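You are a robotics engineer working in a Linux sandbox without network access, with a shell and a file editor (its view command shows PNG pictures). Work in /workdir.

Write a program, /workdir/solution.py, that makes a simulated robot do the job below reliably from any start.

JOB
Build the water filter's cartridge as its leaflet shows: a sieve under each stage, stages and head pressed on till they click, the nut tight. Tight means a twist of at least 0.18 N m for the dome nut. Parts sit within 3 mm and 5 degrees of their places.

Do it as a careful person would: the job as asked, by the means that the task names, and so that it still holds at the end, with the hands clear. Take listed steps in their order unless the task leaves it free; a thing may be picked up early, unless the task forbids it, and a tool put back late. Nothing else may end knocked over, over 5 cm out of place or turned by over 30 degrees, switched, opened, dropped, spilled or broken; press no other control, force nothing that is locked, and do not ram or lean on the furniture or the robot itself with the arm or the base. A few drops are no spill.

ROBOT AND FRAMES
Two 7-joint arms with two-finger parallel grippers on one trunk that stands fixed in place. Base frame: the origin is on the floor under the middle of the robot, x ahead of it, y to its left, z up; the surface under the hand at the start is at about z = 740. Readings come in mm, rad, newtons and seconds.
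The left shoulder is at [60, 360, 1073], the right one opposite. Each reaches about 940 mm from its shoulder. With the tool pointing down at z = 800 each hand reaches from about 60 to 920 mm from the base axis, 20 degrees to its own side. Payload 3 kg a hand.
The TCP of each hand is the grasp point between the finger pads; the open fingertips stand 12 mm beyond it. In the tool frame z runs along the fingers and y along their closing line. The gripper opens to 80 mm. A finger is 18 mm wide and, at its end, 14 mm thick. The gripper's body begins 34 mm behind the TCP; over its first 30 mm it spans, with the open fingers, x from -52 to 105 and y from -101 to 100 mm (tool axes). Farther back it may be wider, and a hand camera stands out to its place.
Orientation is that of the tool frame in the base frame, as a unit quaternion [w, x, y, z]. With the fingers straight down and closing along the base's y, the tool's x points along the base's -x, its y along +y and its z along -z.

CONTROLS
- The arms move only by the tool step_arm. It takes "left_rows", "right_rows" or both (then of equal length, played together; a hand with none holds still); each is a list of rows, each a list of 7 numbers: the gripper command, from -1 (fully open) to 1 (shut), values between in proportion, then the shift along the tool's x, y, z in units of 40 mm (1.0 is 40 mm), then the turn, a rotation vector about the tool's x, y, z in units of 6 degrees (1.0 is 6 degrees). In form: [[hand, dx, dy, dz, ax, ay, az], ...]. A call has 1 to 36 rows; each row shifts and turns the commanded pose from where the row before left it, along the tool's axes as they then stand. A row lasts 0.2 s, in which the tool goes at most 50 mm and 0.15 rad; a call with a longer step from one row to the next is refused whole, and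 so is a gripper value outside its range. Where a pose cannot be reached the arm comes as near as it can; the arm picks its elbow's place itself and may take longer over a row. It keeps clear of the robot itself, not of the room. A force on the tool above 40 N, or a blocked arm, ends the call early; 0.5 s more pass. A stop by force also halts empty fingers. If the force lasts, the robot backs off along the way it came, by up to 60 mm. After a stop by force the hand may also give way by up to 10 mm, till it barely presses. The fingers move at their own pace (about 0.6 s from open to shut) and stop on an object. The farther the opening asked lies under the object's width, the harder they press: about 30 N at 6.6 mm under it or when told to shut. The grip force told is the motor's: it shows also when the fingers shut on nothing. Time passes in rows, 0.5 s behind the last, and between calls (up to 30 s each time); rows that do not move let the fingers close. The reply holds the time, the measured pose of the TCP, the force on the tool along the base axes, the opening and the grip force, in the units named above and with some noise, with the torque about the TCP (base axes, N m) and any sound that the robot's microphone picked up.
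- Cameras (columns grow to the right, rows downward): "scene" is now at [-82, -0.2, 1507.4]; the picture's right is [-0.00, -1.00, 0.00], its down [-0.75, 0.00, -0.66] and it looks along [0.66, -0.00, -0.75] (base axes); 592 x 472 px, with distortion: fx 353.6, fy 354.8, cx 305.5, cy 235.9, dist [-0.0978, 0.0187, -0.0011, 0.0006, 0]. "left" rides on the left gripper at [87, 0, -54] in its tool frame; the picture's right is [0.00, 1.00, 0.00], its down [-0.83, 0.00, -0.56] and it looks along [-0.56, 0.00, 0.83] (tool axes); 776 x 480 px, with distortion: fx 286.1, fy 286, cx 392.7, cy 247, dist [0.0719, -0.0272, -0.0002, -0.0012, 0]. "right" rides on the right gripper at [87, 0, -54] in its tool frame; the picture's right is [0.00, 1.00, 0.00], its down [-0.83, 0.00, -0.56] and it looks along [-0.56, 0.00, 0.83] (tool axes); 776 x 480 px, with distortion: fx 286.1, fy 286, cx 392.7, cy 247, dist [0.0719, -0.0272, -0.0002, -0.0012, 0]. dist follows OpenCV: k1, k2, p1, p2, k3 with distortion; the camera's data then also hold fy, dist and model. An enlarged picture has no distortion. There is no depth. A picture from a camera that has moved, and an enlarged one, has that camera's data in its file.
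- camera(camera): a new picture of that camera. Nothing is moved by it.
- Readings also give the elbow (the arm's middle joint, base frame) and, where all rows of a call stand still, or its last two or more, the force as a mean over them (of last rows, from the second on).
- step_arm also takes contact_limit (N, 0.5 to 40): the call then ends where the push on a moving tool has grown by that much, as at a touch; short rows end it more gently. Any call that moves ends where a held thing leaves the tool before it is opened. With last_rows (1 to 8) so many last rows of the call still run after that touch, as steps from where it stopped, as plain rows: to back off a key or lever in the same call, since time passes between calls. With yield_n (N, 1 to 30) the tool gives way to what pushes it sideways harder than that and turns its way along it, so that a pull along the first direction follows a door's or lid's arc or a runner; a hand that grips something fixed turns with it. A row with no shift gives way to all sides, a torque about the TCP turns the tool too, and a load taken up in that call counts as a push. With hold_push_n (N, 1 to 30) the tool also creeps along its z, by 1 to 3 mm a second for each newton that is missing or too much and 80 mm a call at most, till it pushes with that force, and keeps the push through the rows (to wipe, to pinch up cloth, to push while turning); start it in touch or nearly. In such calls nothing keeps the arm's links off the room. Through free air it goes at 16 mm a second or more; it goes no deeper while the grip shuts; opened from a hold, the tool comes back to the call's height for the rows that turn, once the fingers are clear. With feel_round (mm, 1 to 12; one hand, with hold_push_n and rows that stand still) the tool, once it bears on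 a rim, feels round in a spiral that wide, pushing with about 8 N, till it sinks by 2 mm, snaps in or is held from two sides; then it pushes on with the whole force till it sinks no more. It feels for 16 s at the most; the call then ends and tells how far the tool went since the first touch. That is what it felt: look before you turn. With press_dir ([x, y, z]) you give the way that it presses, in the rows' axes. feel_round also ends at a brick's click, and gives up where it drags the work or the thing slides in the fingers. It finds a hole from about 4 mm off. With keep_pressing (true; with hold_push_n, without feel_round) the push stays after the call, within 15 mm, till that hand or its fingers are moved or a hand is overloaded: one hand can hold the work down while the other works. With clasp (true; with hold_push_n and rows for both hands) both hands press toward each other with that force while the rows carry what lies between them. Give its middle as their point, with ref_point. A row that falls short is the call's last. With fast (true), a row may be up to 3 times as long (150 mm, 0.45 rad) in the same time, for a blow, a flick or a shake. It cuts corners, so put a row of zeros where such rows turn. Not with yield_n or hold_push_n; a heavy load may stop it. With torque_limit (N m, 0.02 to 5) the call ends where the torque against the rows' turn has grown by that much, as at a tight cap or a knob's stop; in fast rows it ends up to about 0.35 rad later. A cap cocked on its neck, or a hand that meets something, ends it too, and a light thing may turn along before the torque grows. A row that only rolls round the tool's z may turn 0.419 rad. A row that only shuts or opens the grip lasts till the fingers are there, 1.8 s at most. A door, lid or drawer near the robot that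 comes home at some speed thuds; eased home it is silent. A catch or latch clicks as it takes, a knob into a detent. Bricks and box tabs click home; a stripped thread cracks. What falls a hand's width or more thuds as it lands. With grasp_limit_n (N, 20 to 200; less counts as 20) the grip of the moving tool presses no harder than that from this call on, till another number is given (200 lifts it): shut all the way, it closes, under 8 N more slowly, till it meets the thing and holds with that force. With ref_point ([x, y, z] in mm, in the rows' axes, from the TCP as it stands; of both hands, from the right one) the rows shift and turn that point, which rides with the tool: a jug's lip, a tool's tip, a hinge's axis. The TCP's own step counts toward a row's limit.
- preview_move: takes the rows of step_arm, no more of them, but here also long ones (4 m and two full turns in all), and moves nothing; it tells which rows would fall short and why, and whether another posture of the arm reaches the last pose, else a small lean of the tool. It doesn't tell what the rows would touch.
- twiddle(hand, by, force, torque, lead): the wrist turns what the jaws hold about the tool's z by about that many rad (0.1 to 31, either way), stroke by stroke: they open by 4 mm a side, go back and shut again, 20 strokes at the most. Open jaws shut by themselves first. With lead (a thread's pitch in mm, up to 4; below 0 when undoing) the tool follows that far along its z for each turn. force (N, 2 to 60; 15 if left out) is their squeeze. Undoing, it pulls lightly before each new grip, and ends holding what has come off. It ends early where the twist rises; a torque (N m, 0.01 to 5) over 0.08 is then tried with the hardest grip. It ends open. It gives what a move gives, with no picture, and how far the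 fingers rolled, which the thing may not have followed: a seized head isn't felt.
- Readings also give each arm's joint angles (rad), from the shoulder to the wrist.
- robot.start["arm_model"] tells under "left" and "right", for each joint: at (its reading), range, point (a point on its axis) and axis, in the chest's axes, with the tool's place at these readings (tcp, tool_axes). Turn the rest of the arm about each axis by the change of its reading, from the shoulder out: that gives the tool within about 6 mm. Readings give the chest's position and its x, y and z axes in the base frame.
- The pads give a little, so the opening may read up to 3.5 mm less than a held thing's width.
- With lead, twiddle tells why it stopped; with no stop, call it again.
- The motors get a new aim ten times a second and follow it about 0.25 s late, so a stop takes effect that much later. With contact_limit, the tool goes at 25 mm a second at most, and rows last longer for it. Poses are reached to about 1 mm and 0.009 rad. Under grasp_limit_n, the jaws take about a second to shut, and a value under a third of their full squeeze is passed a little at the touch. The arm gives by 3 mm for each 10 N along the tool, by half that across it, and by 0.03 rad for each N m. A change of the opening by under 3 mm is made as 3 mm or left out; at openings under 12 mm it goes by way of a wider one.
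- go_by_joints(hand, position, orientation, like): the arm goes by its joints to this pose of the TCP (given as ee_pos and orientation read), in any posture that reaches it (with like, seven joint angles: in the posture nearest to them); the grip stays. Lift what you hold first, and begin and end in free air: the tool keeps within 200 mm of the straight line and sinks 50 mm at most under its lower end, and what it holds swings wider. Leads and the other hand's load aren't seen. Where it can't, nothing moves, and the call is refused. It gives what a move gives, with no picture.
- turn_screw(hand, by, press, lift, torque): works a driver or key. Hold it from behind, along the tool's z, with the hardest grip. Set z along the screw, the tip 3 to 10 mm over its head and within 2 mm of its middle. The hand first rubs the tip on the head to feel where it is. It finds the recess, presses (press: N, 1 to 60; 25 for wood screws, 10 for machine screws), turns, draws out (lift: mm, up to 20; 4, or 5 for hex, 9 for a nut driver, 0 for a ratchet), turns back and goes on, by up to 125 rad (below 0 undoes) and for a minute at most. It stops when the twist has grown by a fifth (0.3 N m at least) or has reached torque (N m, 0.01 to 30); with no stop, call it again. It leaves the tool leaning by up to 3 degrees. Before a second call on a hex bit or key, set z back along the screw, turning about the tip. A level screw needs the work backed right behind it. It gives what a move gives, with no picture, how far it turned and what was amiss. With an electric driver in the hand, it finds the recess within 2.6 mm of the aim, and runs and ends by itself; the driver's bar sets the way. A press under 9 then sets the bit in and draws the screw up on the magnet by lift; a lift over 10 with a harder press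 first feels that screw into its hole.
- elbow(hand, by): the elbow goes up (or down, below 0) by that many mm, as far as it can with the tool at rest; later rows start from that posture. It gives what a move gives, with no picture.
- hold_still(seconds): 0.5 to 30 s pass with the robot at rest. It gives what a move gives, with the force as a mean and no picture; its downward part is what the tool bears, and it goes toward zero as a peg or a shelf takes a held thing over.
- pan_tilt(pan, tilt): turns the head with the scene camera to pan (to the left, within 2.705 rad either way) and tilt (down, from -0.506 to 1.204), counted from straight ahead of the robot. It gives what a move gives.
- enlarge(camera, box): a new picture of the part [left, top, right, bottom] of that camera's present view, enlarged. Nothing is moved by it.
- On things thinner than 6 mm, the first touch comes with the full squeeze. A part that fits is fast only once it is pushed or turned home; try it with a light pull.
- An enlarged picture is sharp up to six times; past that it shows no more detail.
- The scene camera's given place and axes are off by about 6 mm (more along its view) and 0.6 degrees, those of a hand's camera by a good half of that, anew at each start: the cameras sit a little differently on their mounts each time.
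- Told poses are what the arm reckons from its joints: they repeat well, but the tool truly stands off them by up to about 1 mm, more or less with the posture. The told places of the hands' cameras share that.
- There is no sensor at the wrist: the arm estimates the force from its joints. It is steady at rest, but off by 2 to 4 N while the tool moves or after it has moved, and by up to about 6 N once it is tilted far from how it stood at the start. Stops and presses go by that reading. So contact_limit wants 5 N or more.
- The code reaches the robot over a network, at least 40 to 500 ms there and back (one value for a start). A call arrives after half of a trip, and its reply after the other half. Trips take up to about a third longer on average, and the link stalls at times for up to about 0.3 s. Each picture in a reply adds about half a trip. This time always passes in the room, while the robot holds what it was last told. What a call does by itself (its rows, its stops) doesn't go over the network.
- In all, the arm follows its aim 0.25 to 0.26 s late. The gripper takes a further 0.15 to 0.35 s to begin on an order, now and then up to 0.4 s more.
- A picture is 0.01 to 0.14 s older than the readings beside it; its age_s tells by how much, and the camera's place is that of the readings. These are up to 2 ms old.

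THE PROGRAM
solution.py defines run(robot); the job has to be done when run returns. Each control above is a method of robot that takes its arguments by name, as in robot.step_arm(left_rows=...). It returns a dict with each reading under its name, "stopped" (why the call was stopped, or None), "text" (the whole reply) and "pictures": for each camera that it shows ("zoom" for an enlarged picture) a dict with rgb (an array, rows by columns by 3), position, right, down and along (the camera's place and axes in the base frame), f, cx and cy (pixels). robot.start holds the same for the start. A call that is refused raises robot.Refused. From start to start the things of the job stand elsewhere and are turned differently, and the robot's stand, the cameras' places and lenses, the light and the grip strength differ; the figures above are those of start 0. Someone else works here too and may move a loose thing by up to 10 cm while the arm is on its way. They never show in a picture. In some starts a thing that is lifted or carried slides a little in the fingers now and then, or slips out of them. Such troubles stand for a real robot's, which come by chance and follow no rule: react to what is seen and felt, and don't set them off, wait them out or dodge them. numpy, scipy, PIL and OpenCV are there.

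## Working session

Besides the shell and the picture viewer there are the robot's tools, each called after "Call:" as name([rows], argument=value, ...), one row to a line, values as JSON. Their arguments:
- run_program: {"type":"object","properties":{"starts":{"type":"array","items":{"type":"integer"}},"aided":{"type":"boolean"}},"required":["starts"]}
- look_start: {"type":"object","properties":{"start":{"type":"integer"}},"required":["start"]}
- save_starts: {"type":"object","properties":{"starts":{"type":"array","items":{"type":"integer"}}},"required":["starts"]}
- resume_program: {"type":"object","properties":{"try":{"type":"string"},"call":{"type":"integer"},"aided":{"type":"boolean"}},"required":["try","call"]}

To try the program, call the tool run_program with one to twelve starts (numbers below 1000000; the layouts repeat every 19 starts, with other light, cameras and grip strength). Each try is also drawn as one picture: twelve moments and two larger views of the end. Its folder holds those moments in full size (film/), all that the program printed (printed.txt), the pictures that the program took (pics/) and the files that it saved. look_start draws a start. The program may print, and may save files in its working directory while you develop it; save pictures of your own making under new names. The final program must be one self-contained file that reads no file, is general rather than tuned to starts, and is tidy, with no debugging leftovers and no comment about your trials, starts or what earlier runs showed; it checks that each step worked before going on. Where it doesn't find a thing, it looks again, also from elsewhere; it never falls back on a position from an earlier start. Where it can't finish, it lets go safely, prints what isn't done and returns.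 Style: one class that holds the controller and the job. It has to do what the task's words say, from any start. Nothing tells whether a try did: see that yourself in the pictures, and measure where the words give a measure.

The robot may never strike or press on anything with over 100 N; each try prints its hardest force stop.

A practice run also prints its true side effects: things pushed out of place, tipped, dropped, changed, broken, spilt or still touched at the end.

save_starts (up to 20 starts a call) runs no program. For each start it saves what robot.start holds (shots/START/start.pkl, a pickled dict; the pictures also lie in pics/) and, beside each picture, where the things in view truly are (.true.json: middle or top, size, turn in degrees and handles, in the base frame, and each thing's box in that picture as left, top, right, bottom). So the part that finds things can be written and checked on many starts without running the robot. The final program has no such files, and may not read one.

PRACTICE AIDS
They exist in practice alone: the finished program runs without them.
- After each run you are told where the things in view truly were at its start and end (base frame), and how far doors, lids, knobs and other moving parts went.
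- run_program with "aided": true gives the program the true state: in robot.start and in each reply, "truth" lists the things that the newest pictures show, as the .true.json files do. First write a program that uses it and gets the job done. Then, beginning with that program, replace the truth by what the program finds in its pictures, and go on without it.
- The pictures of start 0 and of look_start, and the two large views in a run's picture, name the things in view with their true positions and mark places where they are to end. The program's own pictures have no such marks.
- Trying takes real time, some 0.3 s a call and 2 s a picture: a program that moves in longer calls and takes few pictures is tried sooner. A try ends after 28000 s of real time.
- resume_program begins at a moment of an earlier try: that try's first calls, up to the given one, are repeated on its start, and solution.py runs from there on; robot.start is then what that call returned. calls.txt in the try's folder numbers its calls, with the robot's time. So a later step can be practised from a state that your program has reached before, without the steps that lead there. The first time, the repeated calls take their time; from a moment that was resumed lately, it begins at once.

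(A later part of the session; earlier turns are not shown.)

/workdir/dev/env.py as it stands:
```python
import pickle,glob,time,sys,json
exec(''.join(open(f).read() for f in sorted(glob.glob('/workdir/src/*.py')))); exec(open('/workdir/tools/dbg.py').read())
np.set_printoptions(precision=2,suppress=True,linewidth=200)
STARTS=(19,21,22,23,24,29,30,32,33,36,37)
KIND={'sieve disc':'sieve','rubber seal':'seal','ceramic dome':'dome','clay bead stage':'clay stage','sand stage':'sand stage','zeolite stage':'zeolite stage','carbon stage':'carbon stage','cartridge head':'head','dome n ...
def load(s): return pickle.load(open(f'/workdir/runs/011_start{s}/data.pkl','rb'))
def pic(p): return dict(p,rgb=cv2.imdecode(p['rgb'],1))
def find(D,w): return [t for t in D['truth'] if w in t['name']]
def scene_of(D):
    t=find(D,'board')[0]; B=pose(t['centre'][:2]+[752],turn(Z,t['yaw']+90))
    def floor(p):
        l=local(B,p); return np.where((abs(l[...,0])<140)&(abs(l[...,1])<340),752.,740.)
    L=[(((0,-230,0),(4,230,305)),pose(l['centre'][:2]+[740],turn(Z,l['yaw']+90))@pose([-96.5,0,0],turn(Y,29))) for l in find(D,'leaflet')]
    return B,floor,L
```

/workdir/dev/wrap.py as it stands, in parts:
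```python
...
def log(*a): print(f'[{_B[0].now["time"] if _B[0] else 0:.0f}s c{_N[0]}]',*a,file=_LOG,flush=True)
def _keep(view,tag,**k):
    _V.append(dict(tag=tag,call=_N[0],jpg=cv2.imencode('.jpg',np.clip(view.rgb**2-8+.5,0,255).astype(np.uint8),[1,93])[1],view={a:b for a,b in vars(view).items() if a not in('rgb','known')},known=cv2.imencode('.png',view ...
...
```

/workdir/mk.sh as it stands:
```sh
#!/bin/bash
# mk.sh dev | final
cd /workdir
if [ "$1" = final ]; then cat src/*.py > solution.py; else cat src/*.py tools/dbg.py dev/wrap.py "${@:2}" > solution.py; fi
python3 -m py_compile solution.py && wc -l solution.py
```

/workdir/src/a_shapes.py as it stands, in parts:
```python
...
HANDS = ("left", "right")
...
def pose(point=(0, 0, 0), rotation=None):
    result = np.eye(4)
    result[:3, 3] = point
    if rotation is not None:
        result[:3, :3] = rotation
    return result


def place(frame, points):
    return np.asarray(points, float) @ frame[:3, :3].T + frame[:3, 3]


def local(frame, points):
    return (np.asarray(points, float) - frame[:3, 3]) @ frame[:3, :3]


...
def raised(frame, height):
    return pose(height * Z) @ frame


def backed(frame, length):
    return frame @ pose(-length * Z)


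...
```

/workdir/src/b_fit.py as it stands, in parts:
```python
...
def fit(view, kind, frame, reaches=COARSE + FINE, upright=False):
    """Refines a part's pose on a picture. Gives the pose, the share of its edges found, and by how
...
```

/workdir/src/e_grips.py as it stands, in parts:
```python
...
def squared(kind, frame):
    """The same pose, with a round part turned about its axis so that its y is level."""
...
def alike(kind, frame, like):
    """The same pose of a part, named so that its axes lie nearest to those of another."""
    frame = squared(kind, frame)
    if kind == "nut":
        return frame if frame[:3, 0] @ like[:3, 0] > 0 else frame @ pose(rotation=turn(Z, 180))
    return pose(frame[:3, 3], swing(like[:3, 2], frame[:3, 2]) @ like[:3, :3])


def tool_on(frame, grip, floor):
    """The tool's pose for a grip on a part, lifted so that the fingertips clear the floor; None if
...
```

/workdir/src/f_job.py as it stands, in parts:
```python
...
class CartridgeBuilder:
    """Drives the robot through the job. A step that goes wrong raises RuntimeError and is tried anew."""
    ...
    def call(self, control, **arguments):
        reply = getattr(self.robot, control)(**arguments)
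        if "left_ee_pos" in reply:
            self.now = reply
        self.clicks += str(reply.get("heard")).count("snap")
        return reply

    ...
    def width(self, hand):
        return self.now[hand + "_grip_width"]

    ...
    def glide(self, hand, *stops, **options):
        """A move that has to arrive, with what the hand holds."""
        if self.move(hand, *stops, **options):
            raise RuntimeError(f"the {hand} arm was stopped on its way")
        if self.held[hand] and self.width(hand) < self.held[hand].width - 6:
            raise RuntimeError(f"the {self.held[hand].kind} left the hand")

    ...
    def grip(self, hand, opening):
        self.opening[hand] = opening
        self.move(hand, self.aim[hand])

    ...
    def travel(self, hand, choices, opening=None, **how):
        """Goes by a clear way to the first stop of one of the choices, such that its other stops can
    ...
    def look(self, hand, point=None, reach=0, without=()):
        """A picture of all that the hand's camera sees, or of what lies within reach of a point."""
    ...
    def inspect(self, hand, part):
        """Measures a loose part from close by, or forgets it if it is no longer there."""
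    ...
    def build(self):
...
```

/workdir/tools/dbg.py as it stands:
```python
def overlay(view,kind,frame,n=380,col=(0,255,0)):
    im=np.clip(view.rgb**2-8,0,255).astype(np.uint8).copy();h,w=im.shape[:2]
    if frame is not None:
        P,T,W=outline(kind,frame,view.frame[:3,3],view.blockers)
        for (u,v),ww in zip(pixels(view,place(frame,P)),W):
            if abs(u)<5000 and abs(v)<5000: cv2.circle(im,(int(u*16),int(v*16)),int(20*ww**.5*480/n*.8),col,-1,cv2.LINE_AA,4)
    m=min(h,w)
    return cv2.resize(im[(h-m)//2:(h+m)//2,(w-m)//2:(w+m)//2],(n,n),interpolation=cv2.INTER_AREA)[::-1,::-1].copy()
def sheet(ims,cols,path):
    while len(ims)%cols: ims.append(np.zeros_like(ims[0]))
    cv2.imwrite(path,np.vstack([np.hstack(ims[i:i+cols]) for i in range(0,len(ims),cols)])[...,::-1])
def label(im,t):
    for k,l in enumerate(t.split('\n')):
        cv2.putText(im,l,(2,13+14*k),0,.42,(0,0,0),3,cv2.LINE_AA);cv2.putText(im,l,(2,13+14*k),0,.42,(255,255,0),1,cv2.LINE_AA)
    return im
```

```bash
cd /workdir && sed -n 246,262p runs/007_start6/log.txt | cut -c1-200; grep -n -i "seal" -A14 runs/008_start6/log.txt | cut -c1-190 | head -70; grep -n "seal" -B1 -A12 runs/008_start6/solution.py | cut -c1-200 | tail -60
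```

```text
move right [ 635.4  -37.2 1053.4] -> [ 635.3  -37.4 1046.2] ang None F [0.3, 0.4, -0.5] w 29.6 None t 338.0
see head placed [635.67 -38.48 946.67] tilt 0.07 q 0.88 in tool [-1.17 -1.48 99.52]
move right [ 480 -300 1090] -> [ 479.3 -300.1 1090.3] ang None F [-0.3, 1.5, 1.0] w 29.6 None t 340.6
move right [ 545.  -170.  1090.3] -> [ 545.  -170.2 1089.6] ang 0.35 F [-0.5, -0.4, -0.2] w 59.6 None t 343.9
move right [ 545. -170.  824.] -> [ 545.7 -169.9  825.7] ang 0.26 F [-0.2, 0.1, -0.1] w 59.6 None t 346.6
see seal lying [ 545.11 -169.35  757.61] tilt 0.72 q 0.86 in tool [-0.46  0.88 68.09]
move right [ 545.1 -169.3  789. ] -> [ 544.6 -169.5  789.2] ang 0.08 F [0.5, 1.5, 1.0] w 59.6 None t 347.7
move right [ 545.1 -169.3  769. ] -> [ 545.5 -169.   768.7] ang 0.18 F [0.4, 0.5, 2.8] w 59.6 None t 348.8
grip right 0 37.4 30.6 None
move right [ 545.1 -169.3  839. ] -> [ 544.5 -169.7  838.5] ang 0.3 F [0.3, 1.0, 0.4] w 37.4 None t 351.4
see seal lifted [ 544.6  -163.    822.25] tilt 4.06 q 0.81 in tool [-6.73 -0.15 16.24]
move right [ 544.5 -169.7 1139.7] -> [ 542.4 -170.2 1139.4] ang None F [0.7, 0.3, 0.0] w 37.4 None t 353.8
move right [ 635.7  -38.5 1139.7] -> [ 636.1  -37.8 1139.6] ang 0.66 F [-0.8, 0.0, 0.7] w 37.4 None t 357.3
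move right [ 629.   -38.3 1048.9] -> [ 628.6  -37.8 1049.7] ang 0.49 F [0.6, -0.1, 0.8] w 37.4 None t 358.5
see seal over [ 635.63  -37.85 1033.33] tilt 4.18 q 0.81 in tool [-7.07  0.04 16.36]
move right [ 628.6  -38.5 1048. ] -> [ 628.6  -39.1 1047.3] ang 0.47 F [-0.4, 0.0, 2.0] w 37.4 None t 359.5
  down [ 635.73  -38.73 1028.83] [-0.1, 0.2, 1.3] [-0.01, 0.01, 0.02] 37.4 None []
24:see seal lying [ 545.39 -169.22  759.95] tilt 1.21 q 0.87 in tool [-1.25 -0.65 58.35]
25-move right [ 545.4 -169.2  784. ] -> [ 545.2 -169.6  783.7] ang 0.24 F [0.0, -0.2, 1.0] w 59.6 None t 367.4
26-move right [ 545.4 -169.2  764. ] -> [ 545.2 -169.1  764.1] ang 0.11 F [-0.4, -0.1, 1.9] w 59.6 None t 368.4
27-grip right 0 39.2 16.3 None
28-move right [ 545.4 -169.2  834. ] -> [ 545.  -169.7  833.6] ang 0.23 F [1.0, 0.9, -0.3] w 38.9 None t 371.1
29:see seal lifted [ 545.09 -164.95  826.81] tilt 1.24 q 0.86 in tool [-4.77 -0.11  6.77]
30-move right [ 545.  -169.7 1139.4] -> [ 545.5 -170.5 1140. ] ang None F [-0.3, 0.1, -0.4] w 38.9 None t 373.5
31-move right [ 635.3  -38.2 1139.4] -> [ 635.9  -39.1 1139.9] ang 0.38 F [-0.4, 1.0, 0.0] w 38.9 None t 376.8
32-move right [ 630.5  -38.1 1039.2] -> [ 631.   -39.3 1039.7] ang 0.16 F [0.8, -0.9, 1.0] w 38.9 None t 378.0
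33:see seal over [ 635.97  -39.63 1032.79] tilt 1.47 q 0.87 in tool [-4.97 -0.33  6.91]
34-move right [ 630.3  -37.9 1038.3] -> [ 630.9  -39.  1038.3] ang 0.16 F [0.1, -1.0, 0.7] w 38.9 None t 379.0
35-  down [ 635.85  -38.54 1028.28] [-1.2, 0.2, 0.9] [-0.03, -0.11, -0.02] 38.9 None []
36-  down [ 635.55  -38.44 1026.28] [-0.5, 0.4, 4.1] [-0.07, -0.06, -0.01] 38.9 None []
37-  down [ 635.67  -38.54 1024.49] [-0.8, -0.1, 6.6] [-0.04, 0.03, 0.02] 39.2 None []
38-  down [ 636.32  -38.32 1018.23] [0.4, 0.2, 11.5] [-0.1, 0.11, 0.0] 41.1 None []
39-  down [ 636.38  -38.52 1008.5 ] [-0.9, 0.5, 0.4] [-0.05, 0.04, -0.03] 38.9 stopped in row 6 (right hand): the force on the tool changed by as much as was asked; the commanded pose now li
40-  down [ 636.4   -38.3  1008.51] [-1.3, 0.3, 3.7] [-0.05, 0.04, -0.03] 38.9 None []
41-  down [ 636.51  -38.2  1008.52] [-1.8, 0.0, 7.2] [-0.04, 0.04, -0.03] 38.9 None []
42-  down [ 636.72  -37.99 1008.53] [-2.2, -0.3, 10.6] [-0.05, 0.02, -0.05] 38.9 None []
43-  down [ 637.12  -37.79 1008.43] [-2.7, -0.7, 13.8] [-0.07, 0.0, -0.06] 38.9 None []
44-  down [ 637.04  -37.79 1008.34] [-3.1, -0.7, 17.2] [-0.05, 0.01, -0.02] 38.9 None []
45:see seal low [ 636.74  -37.78 1008.95] tilt 2.62 q 0.46 in tool [-4.68 -0.32  6.29]
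46-grip right 60 59.9 0.0 None
47-move right [ 632.8  -37.6 1065.3] -> [ 632.9  -37.7 1065.2] ang None F [-1.1, 0.3, -0.2] w 59.9 None t 396.8
48:see seal placed [639.73 -38.62 967.13] tilt 22.34 q 0.22 in tool [-6.83 -1.69 98.06]
49-grip right 80 79.9 0.1 None
50-move right [ 560 -300 1090] -> [ 560.5 -300.2 1090.2] ang None F [-0.5, 0.4, 0.2] w 79.9 None t 400.2
51-move right [ 700 -280  950] -> [ 700.4 -280.6  950.6] ang 0.16 F [0.8, 1.8, -0.2] w 79.9 None t 404.4
52-move right [ 760.  -151.5  830.4] -> [ 759.6 -151.1  831.1] ang 0.16 F [0.3, 1.1, -1.6] w 79.9 None t 405.9
53-see dome  [ 760.08 -130.35  751.54] tilt 1.02 q 0.82 in tool [ 7.87 -0.61 81.85]
54-move right [ 760.1 -130.3  772.5] -> [ 758.5 -131.3  772.2] ang 0.42 F [-0.5, 0.7, 0.7] w 79.9 None t 407.8
55-grip right 0 55.9 30.1 None
56-['time: 409.7', 'right_ee_pos: [759.9, -130.2, 773.0]', 'right_ft_force: [0.1, 1.2, -0.6]', 'right_mean force: [0.16, 1.19, -0.34]', 'right_moment: [0.05, 0.08, -0.12]', 'right_grip_width
57-move right [ 740 -200  900] -> [ 739.8 -200.1  899.5] ang None F [0.6, 2.7, -1.0] w 55.9 None t 411.0
58-move right [ 720 -200 1100] -> [ 720.6 -200.5 1099.5] ang None F [-0.2, 1.0, -1.1] w 55.9 None t 412.8
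59-move right [ 635.4  -37.9 1060.9] -> [ 635.7  -38.1 1064.9] ang 0.44 F [-0.5, -0.7, 6.7] w 55.5 None t 416.1
60-see dome over [ 634.54  -37.37 1044.4 ] tilt 3.4 q 0.83 in tool [ 8.19  0.61 18.83]
61-move right [ 636.5  -38.8 1051.9] -> [ 636.4  -39.8 1052.1] ang 0.4 F [-1.1, 0.4, -1.4] w 55.5 None t 417.2
62-move right [ 636.5  -38.8 1048.9] -> [ 636.4  -39.5 1049.4] ang None F [-0.1, 0.1, -0.8] w 55.5 None t 417.9
37-                        (5, 25, "white"), (5, 81.8, "white"), (3.9, 83, "white"), (0, 83, None)],
38:    "seal": [(6.5, 0, "blue"), (20.9, 0, "blue"), (20.9, 4.6, "blue"), (20.5, 5, "blue"), (6.5, 5, "blue"),
39-             (5.5, 4, "blue"), (5.5, 1, "blue")],
40-    "dome": [(8, 0, "white"), (28.2, 0, "white"), (29, .8, "white"), (29, 24, "white"), (27.4, 32, "white"),
41-             (23.2, 39.3, "white"), (16, 44, "white"), (6, 45, None), (6, 2, None)],
42-    "nut": [(5.3, 0, "white"), (9.9, 0, "white"), (9.9, 9.4, "white"), (9.3, 10, "white"), (5.3, 10, None)],
43-    **{name: [(0, 10, colour)] + spigot()[1:] + [(24.5, 10, colour), (29, 10, colour), (29, 30.5, "purple")]
44-       + socket(30.5, colour) for name, colour in STAGES.items()},
45-}
46-WING = np.array([(9.5, 2.7), (18.3, 4.8), (21.1, 11.5), (19.3, 20.7), (13, 20.7), (7.2, 10)])
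47-WING_HALF = 2.25
48-
49-
50-# ---------------------------------------------------------------- poses
--
483-      b.gr(h,60,grasp_limit_n=20)
484:      H=b.pick(h,'seal',np.array([545,-170,760.]),4,w=60,yaw=90);H=b.over(h,'seal',H,tip)
485:      b.down(h,H,3,3,contact_limit=8); b.down(h,H,10,2,contact_limit=8);b.down(h,H,2,5,contact_limit=8); b.see(h,'seal',b.T(h)@H,'low')
486:      b.gr(h,60);b.mv(h,b.pose(h)[0]+[0,0,50]); b.see(h,'seal',pose(F[:3,3]+[0,0,25]),'placed')
487-      b.gr(h,80,grasp_limit_n=200)
488-      b.mv(h,[560,-300,1090])
489-      R=Rz(90)@Ry(-20)@DOWN; p=np.array([760,-131,752.])
490-      b.mv(h,[700,-280,950],R); b.mv(h,p+[0,0,22]-60*R[:,2],R); D=b.see(h,'dome',pose(p)); b.mv(h,D[:3,3]+[0,0,21],R,step=15); b.gr(h,0); H=np.linalg.inv(b.T(h))@D
491-      log(brief(b.last))
492-      b.mv(h,[740,-200,900]);b.mv(h,[720,-200,1100]); R=Ry(-20)@DOWN
493-      b.mv(h,np.array([c[0],c[1],tip+10])-R@H[:3,3],R); H=np.linalg.inv(b.T(h))@b.see(h,'dome',b.T(h)@H,'over')
494-      b.mv(h,np.array([c[0],c[1],tip+2])-R@H[:3,3],R)
495-      for d in (3,3,3,10,10,10,10,2,2,2,2,2):
496-          r=b.mv(h,b.cmd[h][:3,3]-[0,0,d],step=3,contact_limit=8); log((b.T(h)@H)[:3,3].round(1))
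497-          if r['stopped']: break
498-      b.leave(h,'dome',H,80)
```

```bash
cd /workdir && grep -h -o "stopped in row.*" runs/00[5-9]_start6/log.txt runs/010*/log.txt runs/00[2-6]_start6/printed.txt 2>/dev/null | sed 's/[0-9]\+/N/g' | cut -c1-330 | sort | uniq -c | sort -rn | head; grep -E "c(8[7-9]|9[0-2]|12[7-9]|13[0-2]|16[7-9]|17[0-1]|24[3-7]|26[0-4]|7[0-4])\]" runs/013_start20/log.txt | grep "  step" | cut -c1-120
```

```text
      2 stopped in row N (right hand): the torque grew by the amount asked; the commanded pose is now the measured one None
      2 stopped in row N (right hand): the arm was blocked (forearm on something outside); the commanded pose is now the measured one t N.N
      1 stopped in row N (right hand): the force on the tool passed its limit at N N (the readings are from after the stop); the commanded pose is now the measured one t N.N
      1 stopped in row N (right hand): the force on the tool changed by as much as was asked; the commanded pose now lies on the row's line, as far along as the tool got t N.N
      1 stopped in row N (right hand): the force on the tool changed by as much as was asked; the commanded pose now lies on the row's line, as far along as the tool got ["stopped in row N (right hand): the force on the tool changed by as much as was asked; the commanded pose now lies on the row's line, as far along as the tool got"]
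[173s c70]     step l 9 {'contact_limit': 7} [662.5 -85.1 816.7] F [ 0.1 -0.7  0.1] Mz 0.14 -0.16 w 10.6  stopped in row
[175s c71]     step l 1  [661.5 -85.  816.6] F [ 0.  -0.6 -0.7] Mz 0.02 -0.16 w 18.2  
[176s c72]     step l 5  [661.2 -84.7 871.8] F [ 0.2  1.  -0.9] Mz 0.03 -0.06 w 18.2  
[181s c74]     step l 15  [ 397.6  448.1 1102.7] F [-0.4 -1.1 -1. ] Mz -0.02 0.34 w 18.2  
[208s c87]     step r 10 {'contact_limit': 9} [661.1 -85.6 843.2] F [ 1.3 -2.3  8.5] Mz 0.07 0.32 w 57.8  
[211s c88]     step r 21 {'contact_limit': 26} [661.7 -85.2 841.7] F [-0.1 -0.8  2. ] Mz -0.01 0.23 w 57.8 snap stopped 
[212s c89]     step r 2  [660.9 -85.5 841.9] F [2.9 1.8 9.6] Mz 0.0 0.32 w 57.8  
[214s c90]     step r 1  [660.8 -85.6 841.9] F [ 1.1 -0.1  2. ] Mz 0.0 0.32 w 79.9  
[215s c91]     step r 4  [660.3 -87.5 896.4] F [-0.5  0.2 -0.1] Mz 0.03 0.23 w 79.9  
[218s c92]     step r 11  [ 402.9 -450.5 1102.5] F [ 0.5 -0.4  1.5] Mz 0.01 0.14 w 79.9  
[278s c127]     step r 9 {'contact_limit': 9} [659.2 -85.1 876.5] F [-1.1 -0.3  3.1] Mz -0.03 0.19 w 57.1  stopped in ro
[281s c128]     step r 21 {'contact_limit': 26} [659.3 -84.9 875.1] F [0.5 0.3 1.4] Mz -0.02 0.51 w 57.1 snap stopped in
[281s c129]     step r 1  [658.5 -85.7 875.3] F [-1.1  0.4  0.3] Mz -0.03 0.36 w 57.1  
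[283s c130]     step r 1  [658.9 -85.7 876.2] F [-0.9  0.7  1.1] Mz -0.01 0.22 w 79.9  
[284s c131]     step r 4  [659.1 -85.6 936. ] F [-0.1 -1.   1. ] Mz -0.03 0.0 w 79.9  
[287s c132]     step r 11  [ 403. -451. 1102.] F [ 0.8 -0.5  0.5] Mz 0.08 0.09 w 79.9  
[348s c167]     step r 20 {'contact_limit': 26} [660.  -84.2 909.7] F [1.2 1.  1.5] Mz 0.01 0.24 w 57.4 snap stopped in 
[348s c168]     step r 1  [660.1 -84.3 909.7] F [-0.9  1.6  8. ] Mz 0.02 0.16 w 57.4  
[350s c169]     step r 1  [660.  -84.3 909.6] F [ 0.8 -0.1  2. ] Mz -0.01 0.2 w 79.5  
[351s c170]     step r 4  [660.4 -85.4 967.2] F [0.3 0.4 0.9] Mz 0.01 0.26 w 79.5  
[354s c171]     step r 11  [ 403.2 -451.2 1102.4] F [ 0.9 -0.3 -0.9] Mz 0.02 0.11 w 79.5  
[485s c243]     step l 20 {'contact_limit': 26} [662.1 -84.7 947.2] F [ 0.   0.4 -0.2] Mz 0.01 0.24 w 57.1 snap stopped 
[485s c244]     step l 1  [660.8 -84.6 947. ] F [ 3.1 -0.8  2.2] Mz 0.07 0.24 w 57.1  
[487s c245]     step l 1  [660.8 -84.6 946.9] F [-0.9 -1.3 -1.8] Mz 0.11 0.25 w 79.9  
[488s c246]     step l 4  [ 659.4  -84.5 1003.3] F [ 0.  -0.2 -0.4] Mz -0.02 0.34 w 79.9  
[492s c247]     step l 14  [ 400.8  449.3 1104.2] F [ 0.3  0.7 -1.5] Mz 0.17 -0.08 w 79.9  
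[520s c260]     step r 21 {'contact_limit': 26} [ 660.9  -83.8 1000.5] F [ 0.2 -1.2  1.6] Mz 0.09 0.18 w 9.2 snap stoppe
[521s c261]     step r 1  [ 660.8  -83.9 1000.5] F [ 2.2 -1.3 -1.6] Mz 0.1 0.06 w 9.2  
[522s c262]     step r 1  [ 660.8  -83.8 1001.7] F [ 0.6 -0.6  0.5] Mz 0.07 0.3 w 33.3  
[524s c263]     step r 5  [ 661.8  -84.2 1061.7] F [0.1 0.  0.4] Mz 0.06 0.02 w 33.3  
[527s c264]     step r 11  [ 402.5 -451.8 1103. ] F [-0.4 -0.1  1.3] Mz 0.07 0.26 w 33.3  
```

```bash
cd /workdir
cat > dev/resume.py <<'EOF'
# resume.py RUNDIR [call]  -> writes /tmp/res.py for ./mk.sh dev /tmp/res.py
import sys,pickle,base64,zlib
S=pickle.load(open(f'/workdir/runs/{sys.argv[1]}/state.pkl','rb'))
print({k:len(pickle.loads(v['tower'])) for k,v in S.items()})
if len(sys.argv)>2:
    n=int(sys.argv[2]); blob=base64.b85encode(zlib.compress(pickle.dumps(S[n])))
    open('/tmp/res.py','w').write(f'''
import base64,zlib
def _restore(robot):
    b=CartridgeBuilder.__new__(CartridgeBuilder); b.robot,b.now=robot,robot.start; _N[0]={n}
    b.tried=[]; b.calibrated=list(HANDS); b.lost=False
    for k,v in _pickle.loads(zlib.decompress(base64.b85decode({blob!r}))).items(): setattr(b,k,_pickle.loads(v))
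    _B[0]=b
    return b
def _run(robot): _restore(robot).build()
''')
EOF
python3 dev/resume.py 013_start20 263
cat > /tmp/seal.py <<'EOF'
def _run(robot):
    b=_restore(robot); h='right'; b.aim[h]=b.tool(h)
    part=[p for p in b.loose if p.kind=='seal'][0]
    plan=b.plan(part,[h]); b.travel(h,[[backed(plan.tool,60),plan.tool]],62,touched=[part]); b.inspect(h,part)
    tool=tool_on(alike('seal',part.frame,squared('seal',part.frame)),plan.grip,b.floor)
    b.glide(h,backed(tool,30)); b.glide(h,tool,stride=5)
    D=[]
    def shot(tag):
        v=b.look(h,place(b.tool(h),[0,0,4]),32); r=b.call('hold_still',seconds=.5)
        t=[x for x in r.get('truth',[]) if 'seal' in x['name']]
        log(tag,b.width(h),r[h+'_grasp_force'],t); _keep(v,tag,tool=b.tool(h),width=b.width(h),frame=part.frame)
    shot('open')
    for w in (39,36):
        b.grip(h,w); shot(f'ask{w}')
    b.glide(h,raised(b.aim[h],20),stride=5); shot('lift36')
    b.grip(h,33); shot('lift33')
    b.grip(h,0); shot('lift0')
    b.grip(h,36); shot('lift36b')
EOF
./mk.sh dev /tmp/res.py /tmp/seal.py
```

```text
{73: 2, 91: 3, 110: 4, 131: 5, 149: 6, 170: 7, 225: 8, 246: 9, 263: 10}
1570 solution.py
```

Call:
resume_program(try="013_start20", call=263, aided=true)

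```text
start 20: the program ran to its end; ended at 547 s after 24 calls; force stops 0; side effects: none; picture: runs/014_start20/film.png
truly, at the start (base frame, mm): sieve disc middle [669.0, 40.0, 758.0], turned -95.0 degrees; sieve disc middle [671.0, 125.0, 758.0], turned -95.0 degrees; sieve disc middle [549.0, 99.0, 758.0], turned -109.0 degrees; sieve disc middle [617.0, 197.0, 758.0], turned -169.0 degrees; rubber seal middle [567.0, -212.0, 762.0], turned -95.0 degrees; ceramic dome middle [743.0, -238.0, 774.0], turned 90.0 degrees; clay bead stage middle [668.0, -459.0, 763.0], turned -131.0 degrees; sand stage middle [785.0, -110.0, 775.0], turned -171.0 degrees; zeolite stage middle [766.0, -348.0, 775.0], turned -173.0 degrees; carbon stage middle [743.0, 196.0, 775.0], turned -59.0 degrees; cartridge head middle [652.0, -210.0, 793.0], turned -95.0 degrees; dome nut middle [747.0, -454.0, 750.0], turned 163.0 degrees; mineral stone cage middle [663.0, -85.0, 784.0], turned -95.0 degrees; filter cartridge leaflet middle [921.0, -333.0, 873.0], turned -94.0 degrees; filter parts board middle [663.0, -85.0, 750.0], turned -95.0 degrees
truly, at the end (base frame, mm): sieve disc middle [661.0, -85.0, 914.0], turned -109.0 degrees; sieve disc middle [661.0, -84.0, 808.0], turned -131.0 degrees; sieve disc middle [661.0, -84.0, 844.0], turned -115.0 degrees; sieve disc middle [660.0, -85.0, 879.0], turned 171.0 degrees; rubber seal middle [567.0, -213.0, 762.0], turned -98.0 degrees; ceramic dome middle [743.0, -238.0, 774.0], turned 90.0 degrees; clay bead stage middle [661.0, -84.0, 829.0], turned -91.0 degrees; sand stage middle [661.0, -84.0, 864.0], turned -174.0 degrees; zeolite stage middle [661.0, -84.0, 899.0], turned -148.0 degrees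; carbon stage middle [661.0, -84.0, 934.0], turned -80.0 degrees; cartridge head middle [661.0, -84.0, 988.0], turned -113.0 degrees; dome nut middle [747.0, -454.0, 750.0], turned 163.0 degrees; mineral stone cage middle [661.0, -84.0, 784.0], turned -95.0 degrees; filter parts board middle [663.0, -85.0, 750.0], turned -95.0 degrees; filter cartridge leaflet middle [921.0, -333.0, 873.0], turned -94.0 degrees
```

```bash
cd /workdir && cut -c1-260 runs/014_start20/log.txt; cat >> dev/env.py <<'EOF'
def views_of(run):
    V=pickle.load(open(f'/workdir/runs/{run}/views.pkl','rb')); out=[]
    for d in V:
        v=Record(**d['view']); v.rgb=np.sqrt(cv2.imdecode(d['jpg'],1).astype(np.float32)+8); v.known=cv2.imdecode(d['known'],0).astype(np.float32)
        out.append(Record(**{k:x for k,x in d.items() if k not in('view','jpg','known')},v=v))
    return out
EOF
python3 - <<'EOF'
exec(open('/workdir/dev/env.py').read())
V=views_of('014_start20')
sheet([label(overlay(d.v,'seal',d.frame,380),d.tag+f" {getattr(d,'width',0)}") for d in V],4,'/workdir/view/seal.jpg')
EOF
```

```text
[524s c263]  plan seal right spin 15 lean 0 slope 1 heading 15 tilt None spare 10 0.2s
[527s c264]     step r 11  [ 563.8 -212.2  827.8] F [ 0.1 -0.8  0.8] Mz 0.0 0.13 w 62.4  
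[527s c265]   seek#0 inspect seal mark 0.80 score 1763 at [ 566.3 -212.1  760.1] tilt 0.9 vs guess [0.4 0.3 0.8]
[530s c266]     step r 1  [ 566.  -213.2  797.6] F [0.7 0.  1.1] Mz 0.08 -0.11 w 62.4  
[532s c267]     step r 6  [ 565.5 -213.2  766.7] F [-0.1 -0.6  2. ] Mz 0.05 0.16 w 62.4  
[533s c269]     hold_still None
[533s c269] open 62.4 0.1 [{'name': 'rubber seal', 'centre': [567.0, -212.0, 762.0], 'size': [42.0, 42.0, 5.0], 'yaw': -95.0, 'tilt': 0, 'foot_top_z': [760.0, 765.0]}]
[534s c270]     step r 1  [ 565.6 -213.2  766.9] F [ 0.2 -0.4  2.1] Mz 0.06 0.16 w 39.3  
[535s c272]     hold_still None
[535s c272] ask39 39.3 0.0 [{'name': 'rubber seal', 'centre': [567.0, -213.0, 762.0], 'size': [42.0, 42.0, 5.0], 'yaw': -96.0, 'tilt': 0, 'foot_top_z': [760.0, 765.0]}]
[536s c273]     step r 1  [ 565.6 -213.2  766.9] F [ 0.  -0.4  1.9] Mz 0.07 0.17 w 37.3  
[537s c275]     hold_still None
[537s c275] ask36 37.3 8.3 [{'name': 'rubber seal', 'centre': [567.0, -213.0, 763.0], 'size': [42.0, 42.0, 5.0], 'yaw': -98.0, 'tilt': 0, 'foot_top_z': [760.0, 765.0]}]
[539s c276]     step r 4  [ 565.5 -213.1  786.8] F [ 0.5 -0.6 -0.1] Mz 0.07 -0.01 w 37.3  
[540s c278]     hold_still None
[540s c278] lift36 37.3 7.8 [{'name': 'rubber seal', 'centre': [567.0, -213.0, 782.0], 'size': [42.0, 42.0, 5.0], 'yaw': -98.0, 'tilt': 0, 'foot_top_z': [780.0, 785.0]}]
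[541s c279]     step r 1  [ 565.6 -213.1  786.7] F [ 0.5 -0.4 -0.1] Mz 0.08 0.0 w 36.0  
[542s c281]     hold_still None
[542s c281] lift33 36.0 15.1 [{'name': 'rubber seal', 'centre': [567.0, -213.0, 782.0], 'size': [42.0, 42.0, 5.0], 'yaw': -98.0, 'tilt': 0, 'foot_top_z': [780.0, 785.0]}]
[543s c282]     step r 1  [ 565.6 -213.1  786.7] F [ 0.4 -0.5 -0.2] Mz 0.09 0.0 w 34.3  
[544s c284]     hold_still None
[544s c284] lift0 34.3 26.7 [{'name': 'rubber seal', 'centre': [567.0, -213.0, 782.0], 'size': [42.0, 42.0, 5.0], 'yaw': -98.0, 'tilt': 0, 'foot_top_z': [780.0, 785.0]}]
[546s c285]     step r 1  [ 565.6 -213.1  786.7] F [ 0.5 -0.5  0. ] Mz 0.08 -0.01 w 36.3  
[547s c287]     hold_still None
[547s c287] lift36b 36.3 0.0 [{'name': 'rubber seal', 'centre': [567.0, -213.0, 762.0], 'size': [42.0, 42.0, 5.0], 'yaw': -98.0, 'tilt': 0, 'foot_top_z': [760.0, 765.0]}]
[547s c287] real 851 cpu 3
```

View /workdir/view/seal.jpg

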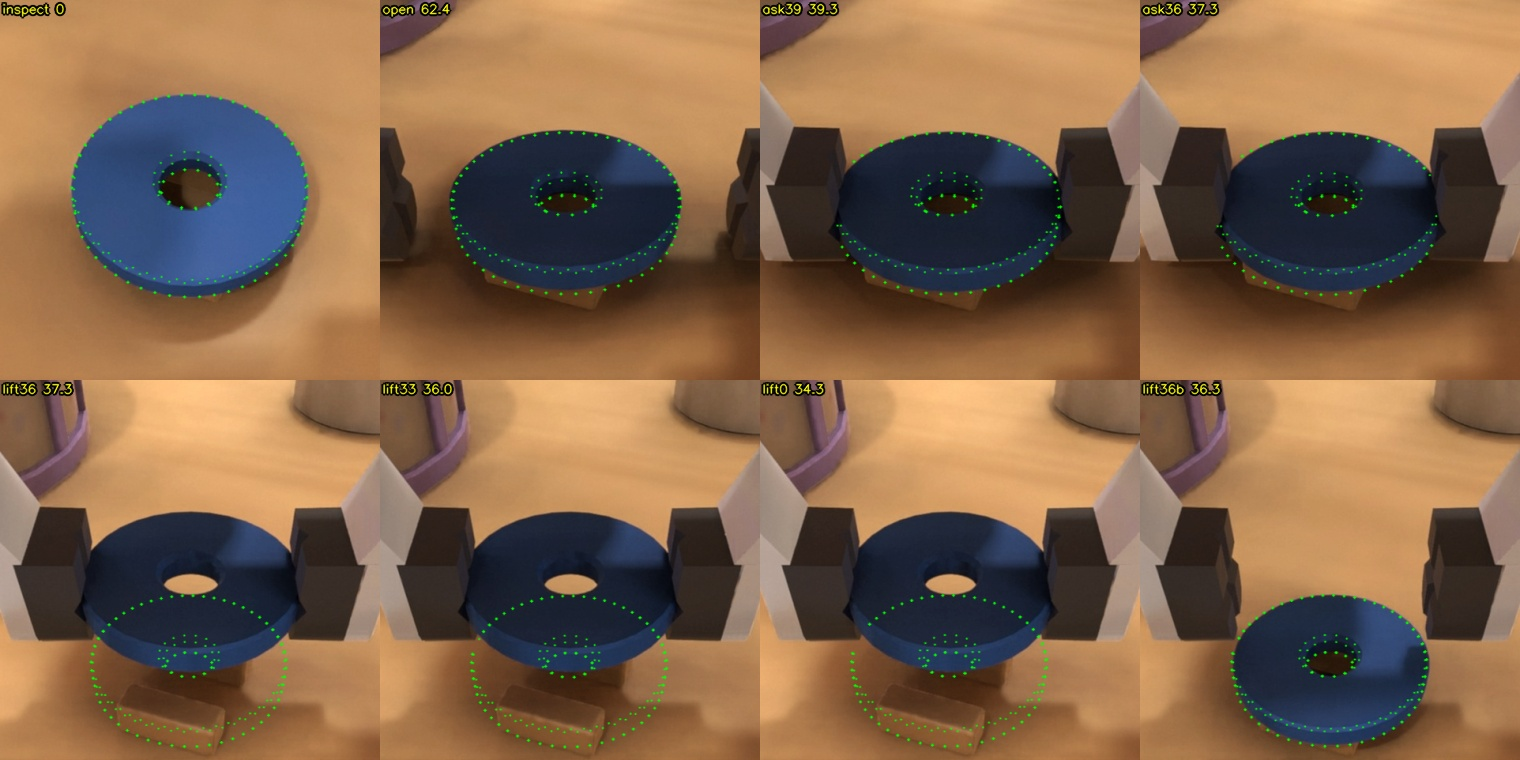

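```bash
cd /workdir && cat > /tmp/t.py <<'EOF'
exec(open('/workdir/dev/env.py').read())
V=views_of('014_start20')
for d in V[1:7]:
    F0=d.v.frame.copy(); g=pose([567,-213,760 if 'lift' not in d.tag else 780])
    out=[]
    for s in (1,.98,.96,.94,.92,.9,.88,.86):
        d.v.frame=F0@np.diag([s,1,1,1])
        f,sh,ev=fit(d.v,'seal',g,upright=True); out.append(f'{s}:{ev:.0f} {local(d.tool,f[:3,3]).round(1)}')
    print(d.tag,d.width,' | '.join(out))
EOF
OMP_NUM_THREADS=1 python3 /tmp/t.py
```

```text
open 62.4 1:124 [-1.7  1.   6.9] | 0.98:100 [-0.6  1.1  6.2] | 0.96:76 [0.2 1.2 5.7] | 0.94:66 [3.2 1.1 3.7] | 0.92:54 [3.8 1.2 3.2] | 0.9:45 [4.6 1.3 2.6] | 0.88:37 [5.4 1.2 1.9] | 0.86:32 [5.3 1.4 1.9]
ask39 39.3 1:102 [-1.8  0.1  7.3] | 0.98:92 [-1.3  0.1  7. ] | 0.96:79 [-0.9  0.2  6.7] | 0.94:66 [-0.5  0.2  6.5] | 0.92:58 [-0.4  0.2  6.4] | 0.9:52 [-0.1  0.4  6.2] | 0.88:46 [0.4 0.2 5.8] | 0.86:40 [-0.3  0.5  6.3]
ask36 37.3 1:98 [-2.9  0.1  8. ] | 0.98:99 [-2.4  0.2  7.6] | 0.96:94 [-1.8  0.2  7.3] | 0.94:87 [-1.4  0.2  7. ] | 0.92:75 [-1.1  0.2  6.8] | 0.9:64 [-0.6  0.3  6.4] | 0.88:55 [-0.1  0.5  6.1] | 0.86:47 [-0.2  0.2  6.2]
lift36 37.3 1:94 [-2.9  0.3  8.1] | 0.98:98 [-2.2  0.4  7.7] | 0.96:96 [-1.6  0.4  7.3] | 0.94:88 [-1.2  0.4  7. ] | 0.92:77 [-0.9  0.4  6.8] | 0.9:65 [-0.7  0.3  6.6] | 0.88:61 [-0.6  0.1  6.6] | 0.86:52 [-0.3  0.   6.4]
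lift33 36.0 1:78 [-3.5  0.4  8.5] | 0.98:87 [-3.1  0.5  8.2] | 0.96:94 [-2.4  0.5  7.8] | 0.94:94 [-1.8  0.6  7.4] | 0.92:86 [-1.4  0.5  7.1] | 0.9:77 [-1.1  0.5  6.9] | 0.88:67 [-1.1  0.2  6.9] | 0.86:60 [-0.9  0.2  6.7]
lift0 34.3 1:60 [-4.2  0.5  9.1] | 0.98:70 [-3.5  0.5  8.6] | 0.96:78 [-3.4  0.6  8.5] | 0.94:84 [-2.7  0.6  8. ] | 0.92:91 [-2.2  0.6  7.7] | 0.9:91 [-1.7  0.7  7.3] | 0.88:84 [-1.3  0.7  7.1] | 0.86:74 [-1.   0.8  6.9]
```

```bash
cd /workdir && tail -48 runs/010_start6/log.txt | cut -c1-170; tail -32 runs/010_start6/solution.py | cut -c1-220
```

```text
turn 5 [ 635.7  -37.9 1035.3] [3.6, -2.0, -0.4] [-0.05, 0.0, -0.13] [-0.14, -0.14, 0.09] 17.8 None None
turn 5 [ 635.2  -38.2 1034.9] [-0.5, -3.2, -0.3] [-0.24, 0.09, -0.11] [-0.34, 0.01, 0.15] 17.8 None None
grip right 52 51.8 0.1 None
   nut [ 636.   -29.8 1030.5] 1023.55 0.53 7.1
move right [ 635.5  -38.9 1036.5] -> [ 634.9  -36.7 1033.6] ang None F [0.0, 1.0, -0.5] w 51.8 None t 511.7
grip right 0 17.8 31.0 None
turn 6 [ 635.8  -37.7 1034.3] [1.2, -1.9, 1.4] [-0.05, -0.06, 0.03] [-0.19, -0.12, 0.11] 17.8 None None
turn 6 [ 635.1  -38.7 1034.2] [-0.3, -3.1, 1.7] [-0.05, 0.14, 0.07] [-0.26, 0.08, 0.13] 17.8 None None
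grip right 52 51.8 0.1 None
   nut [ 635.2  -31.4 1029.4] 1023.76 0.6 4.1
move right [ 635.5  -38.9 1036.8] -> [ 634.9  -37.2 1033.3] ang None F [-0.2, -1.8, -0.2] w 51.8 None t 521.1
grip right 0 17.8 31.2 None
turn 7 [ 635.9  -37.9 1034.7] [2.8, -2.0, 1.5] [-0.05, -0.02, -0.09] [-0.24, -0.13, 0.06] 17.8 None None
turn 7 [ 635.5  -38.1 1034.5] [-1.3, -3.5, 1.5] [-0.1, -0.13, 0.01] [-0.37, 0.18, 0.02] 17.8 None None
grip right 52 51.8 0.0 None
   nut [ 635.7  -33.3 1027.3] 1023.0 0.57 8.2
move right [ 635.5  -38.9 1036. ] -> [ 635.3  -39.1 1034.1] ang None F [1.0, 0.2, 0.1] w 51.8 None t 531.0
grip right 0 17.8 31.2 None
turn 8 [ 636.5  -38.2 1034.2] [2.7, -1.5, 2.5] [-0.06, -0.03, -0.04] [-0.15, -0.05, 0.02] 17.8 None None
turn 8 [ 635.4  -39.2 1034.1] [-0.9, -4.3, 3.0] [0.02, 0.13, -0.05] [-0.3, 0.11, 0.05] 17.8 None None
grip right 52 51.8 0.0 None
   nut [ 635.6  -32.7 1026.8] 1022.01 0.51 8.2
move right [ 635.5  -38.9 1035. ] -> [ 634.9  -36.4 1032.1] ang None F [1.6, 0.2, 0.6] w 51.8 None t 541.0
grip right 0 17.8 31.4 None
turn 9 [ 636.3  -38.3 1034.5] [3.1, 0.0, 4.3] [-0.36, 0.02, -0.16] [-0.15, -0.2, 0.03] 17.8 None None
turn 9 [ 635.2  -39.  1034.2] [-3.0, -5.3, 5.0] [-0.01, 0.05, 0.04] [-0.39, 0.14, -0.05] 17.8 None None
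grip right 52 51.8 0.0 None
   nut [ 634.6  -37.1 1024.2] 1022.88 0.57 5.2
move right [ 635.5  -38.9 1035.9] -> [ 635.1  -36.6 1032.5] ang None F [0.1, -0.3, 0.1] w 51.8 None t 551.1
grip right 0 17.8 30.9 None
turn 10 [ 634.7  -36.8 1034.2] [0.5, 0.0, -0.3] [-0.07, -0.02, 0.07] [0.07, -0.12, 0.03] 18.1 stopped in row 2 (right hand): the torque grew by the amount asked; the comm
TIGHT 555.8
more 0 168.9 [0.8, 1.1, -1.1] [-0.03, 0.06, 0.24] [0.11, -0.31, -0.11] 18.5 None None
more 1 162.8 [1.2, 0.7, -0.3] [-0.05, 0.17, 0.13] [0.06, -0.28, -0.04] 18.9 None None
more 2 156.6 [1.1, 0.4, -0.3] [-0.02, -0.12, 0.06] [0.19, 0.11, 0.04] 18.9 None None
more 3 150.6 [2.4, -0.1, -0.4] [-0.04, -0.21, 0.07] [0.15, 0.02, 0.08] 18.9 None None
more 4 144.5 [1.4, 0.0, 0.0] [-0.14, 0.13, 0.09] [-0.03, -0.26, 0.17] 18.5 None None
more 5 138.3 [2.8, -2.1, -0.8] [0.07, -0.05, -0.09] [-0.05, -0.22, 0.15] 18.1 None None
more 6 132.7 [3.6, -0.7, -0.9] [0.03, 0.07, 0.18] [0.05, -0.18, -0.1] 17.8 None None
more 7 126.8 [2.4, -1.2, 0.0] [-0.09, -0.15, 0.26] [0.23, -0.02, -0.18] 18.1 None None
more 8 121.0 [1.5, -1.3, -0.8] [-0.03, -0.1, 0.32] [0.24, 0.03, -0.21] 18.5 None None
more 9 115.1 [2.6, -2.6, -1.0] [-0.02, 0.01, 0.3] [0.14, -0.06, -0.33] 18.9 None None
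more 10 109.3 [0.8, -2.1, -0.3] [-0.14, -0.06, 0.44] [0.25, -0.04, -0.42] 19.2 None None
more 11 103.2 [0.4, -2.6, 0.6] [-0.02, -0.08, 0.44] [0.19, 0.0, -0.49] 19.2 None None
more 12 97.3 [1.0, -3.0, -0.4] [-0.03, 0.18, 0.39] [0.21, -0.11, -0.4] 19.2 None None
more 13 91.4 [-0.2, -2.5, -0.7] [-0.24, 0.08, 0.43] [0.05, -0.1, -0.43] 19.2 None None
grip right 52 52.2 0.1 None
   nut [ 636.2  -39.  1021.9] 1022.44 0.62 1.3
      for d in (9,40,3,3,3,3):
          r=b.mv(h,b.cmd[h][:3,3]-[0,0,d],step=3,contact_limit=8); log((b.T(h)@H)[:3,3].round(1))
          if r['stopped']: break
      b.leave(h,'dome',H,80)
      b.mv(h,[480,-300,1090])
      y=121
      H=b.pick(h,'nut',np.array([491,-306,752.]),12.5,w=40,yaw=y-180,pyaw=y)
      RL=Rz(-65)@Ry(-88)@DOWN; P0=c+[0,0,17]
      b.mv('left',P0-90*RL[:,2],RL,g=80); b.mv('left',P0,RL,step=15); b.gr('left',0); log([l for l in b.last['text'].split('\n') if l.startswith('left')])
      H=b.over(h,'nut',H,tip); R0=Rz(90)@DOWN; b.mv(h,np.array([c[0],c[1],tip+2])-R0@H[:3,3],R0)
      b.down(h,H,1,5)
      log('NUT ON',b.last['time'])
      def nut():
          F=b.T(h)@H; v=as_view(b.zoom(h,F[:3,3]+[0,0,10],30),b.err[h])
          F,q=max([fit([v],'nut',pose([c[0],c[1],F[2,3]+dz],F[:3,:3])) for dz in(-3,-1.5,0,1.5,3)],key=lambda x:x[1])
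          e=v.frame[:3,3]; m=F[:3,3]; k=np.linalg.norm(c[:2]-e[:2])/np.linalg.norm(m[:2]-e[:2]); z=e[2]+(m[2]-e[2])*k
          log('   nut',m.round(1),round(z,2),round(q,2),round(angle(F[:3,2],Z),1)); b.ims.append(overlay(v,'nut',F,280)); return z
      for k in range(16):
          for j in range(2):
              r=b.call('step_arm',right_rows=[[1,0,0,.75/8/40,0,0,180/8/6]]*4,torque_limit=.4,ref_point=[float(H[0,3]),0,0])
              b.cmd[h]=b.T(h) if k==0 else b.cmd[h]
              log('turn',k,b.T(h)[:3,3].round(1),r['right_ft_force'],r['right_moment'],r['left_moment'],r['right_grip_width'],r['stopped'],r.get('heard'))
              if r['stopped']: break
          if r['stopped']: break
          b.gr(h,52); z=nut(); H[:3,3]=[0,0,13]; b.mv(h,[c[0],c[1],z+13]); b.call('step_arm',right_rows=[[b.g[h],0,0,0,0,0,-180/8/6]]*8); b.gr(h,0)
      log('TIGHT',b.last['time'])
      for k in range(14):
          r=b.call('step_arm',right_rows=[[1,0,0,0,0,0,1.]]+[[1,0,0,0,0,0,0]]*3)
          log('more',k,round(np.degrees(np.arctan2(*b.T(h)[1::-1,1])),1),r['right_ft_force'],r['right_moment'],r['left_moment'],r['right_grip_width'],r['stopped'],r.get('heard'))
      b.gr(h,52); nut()
    finally:
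      sheet(b.ims,6,'sheet.png')
```

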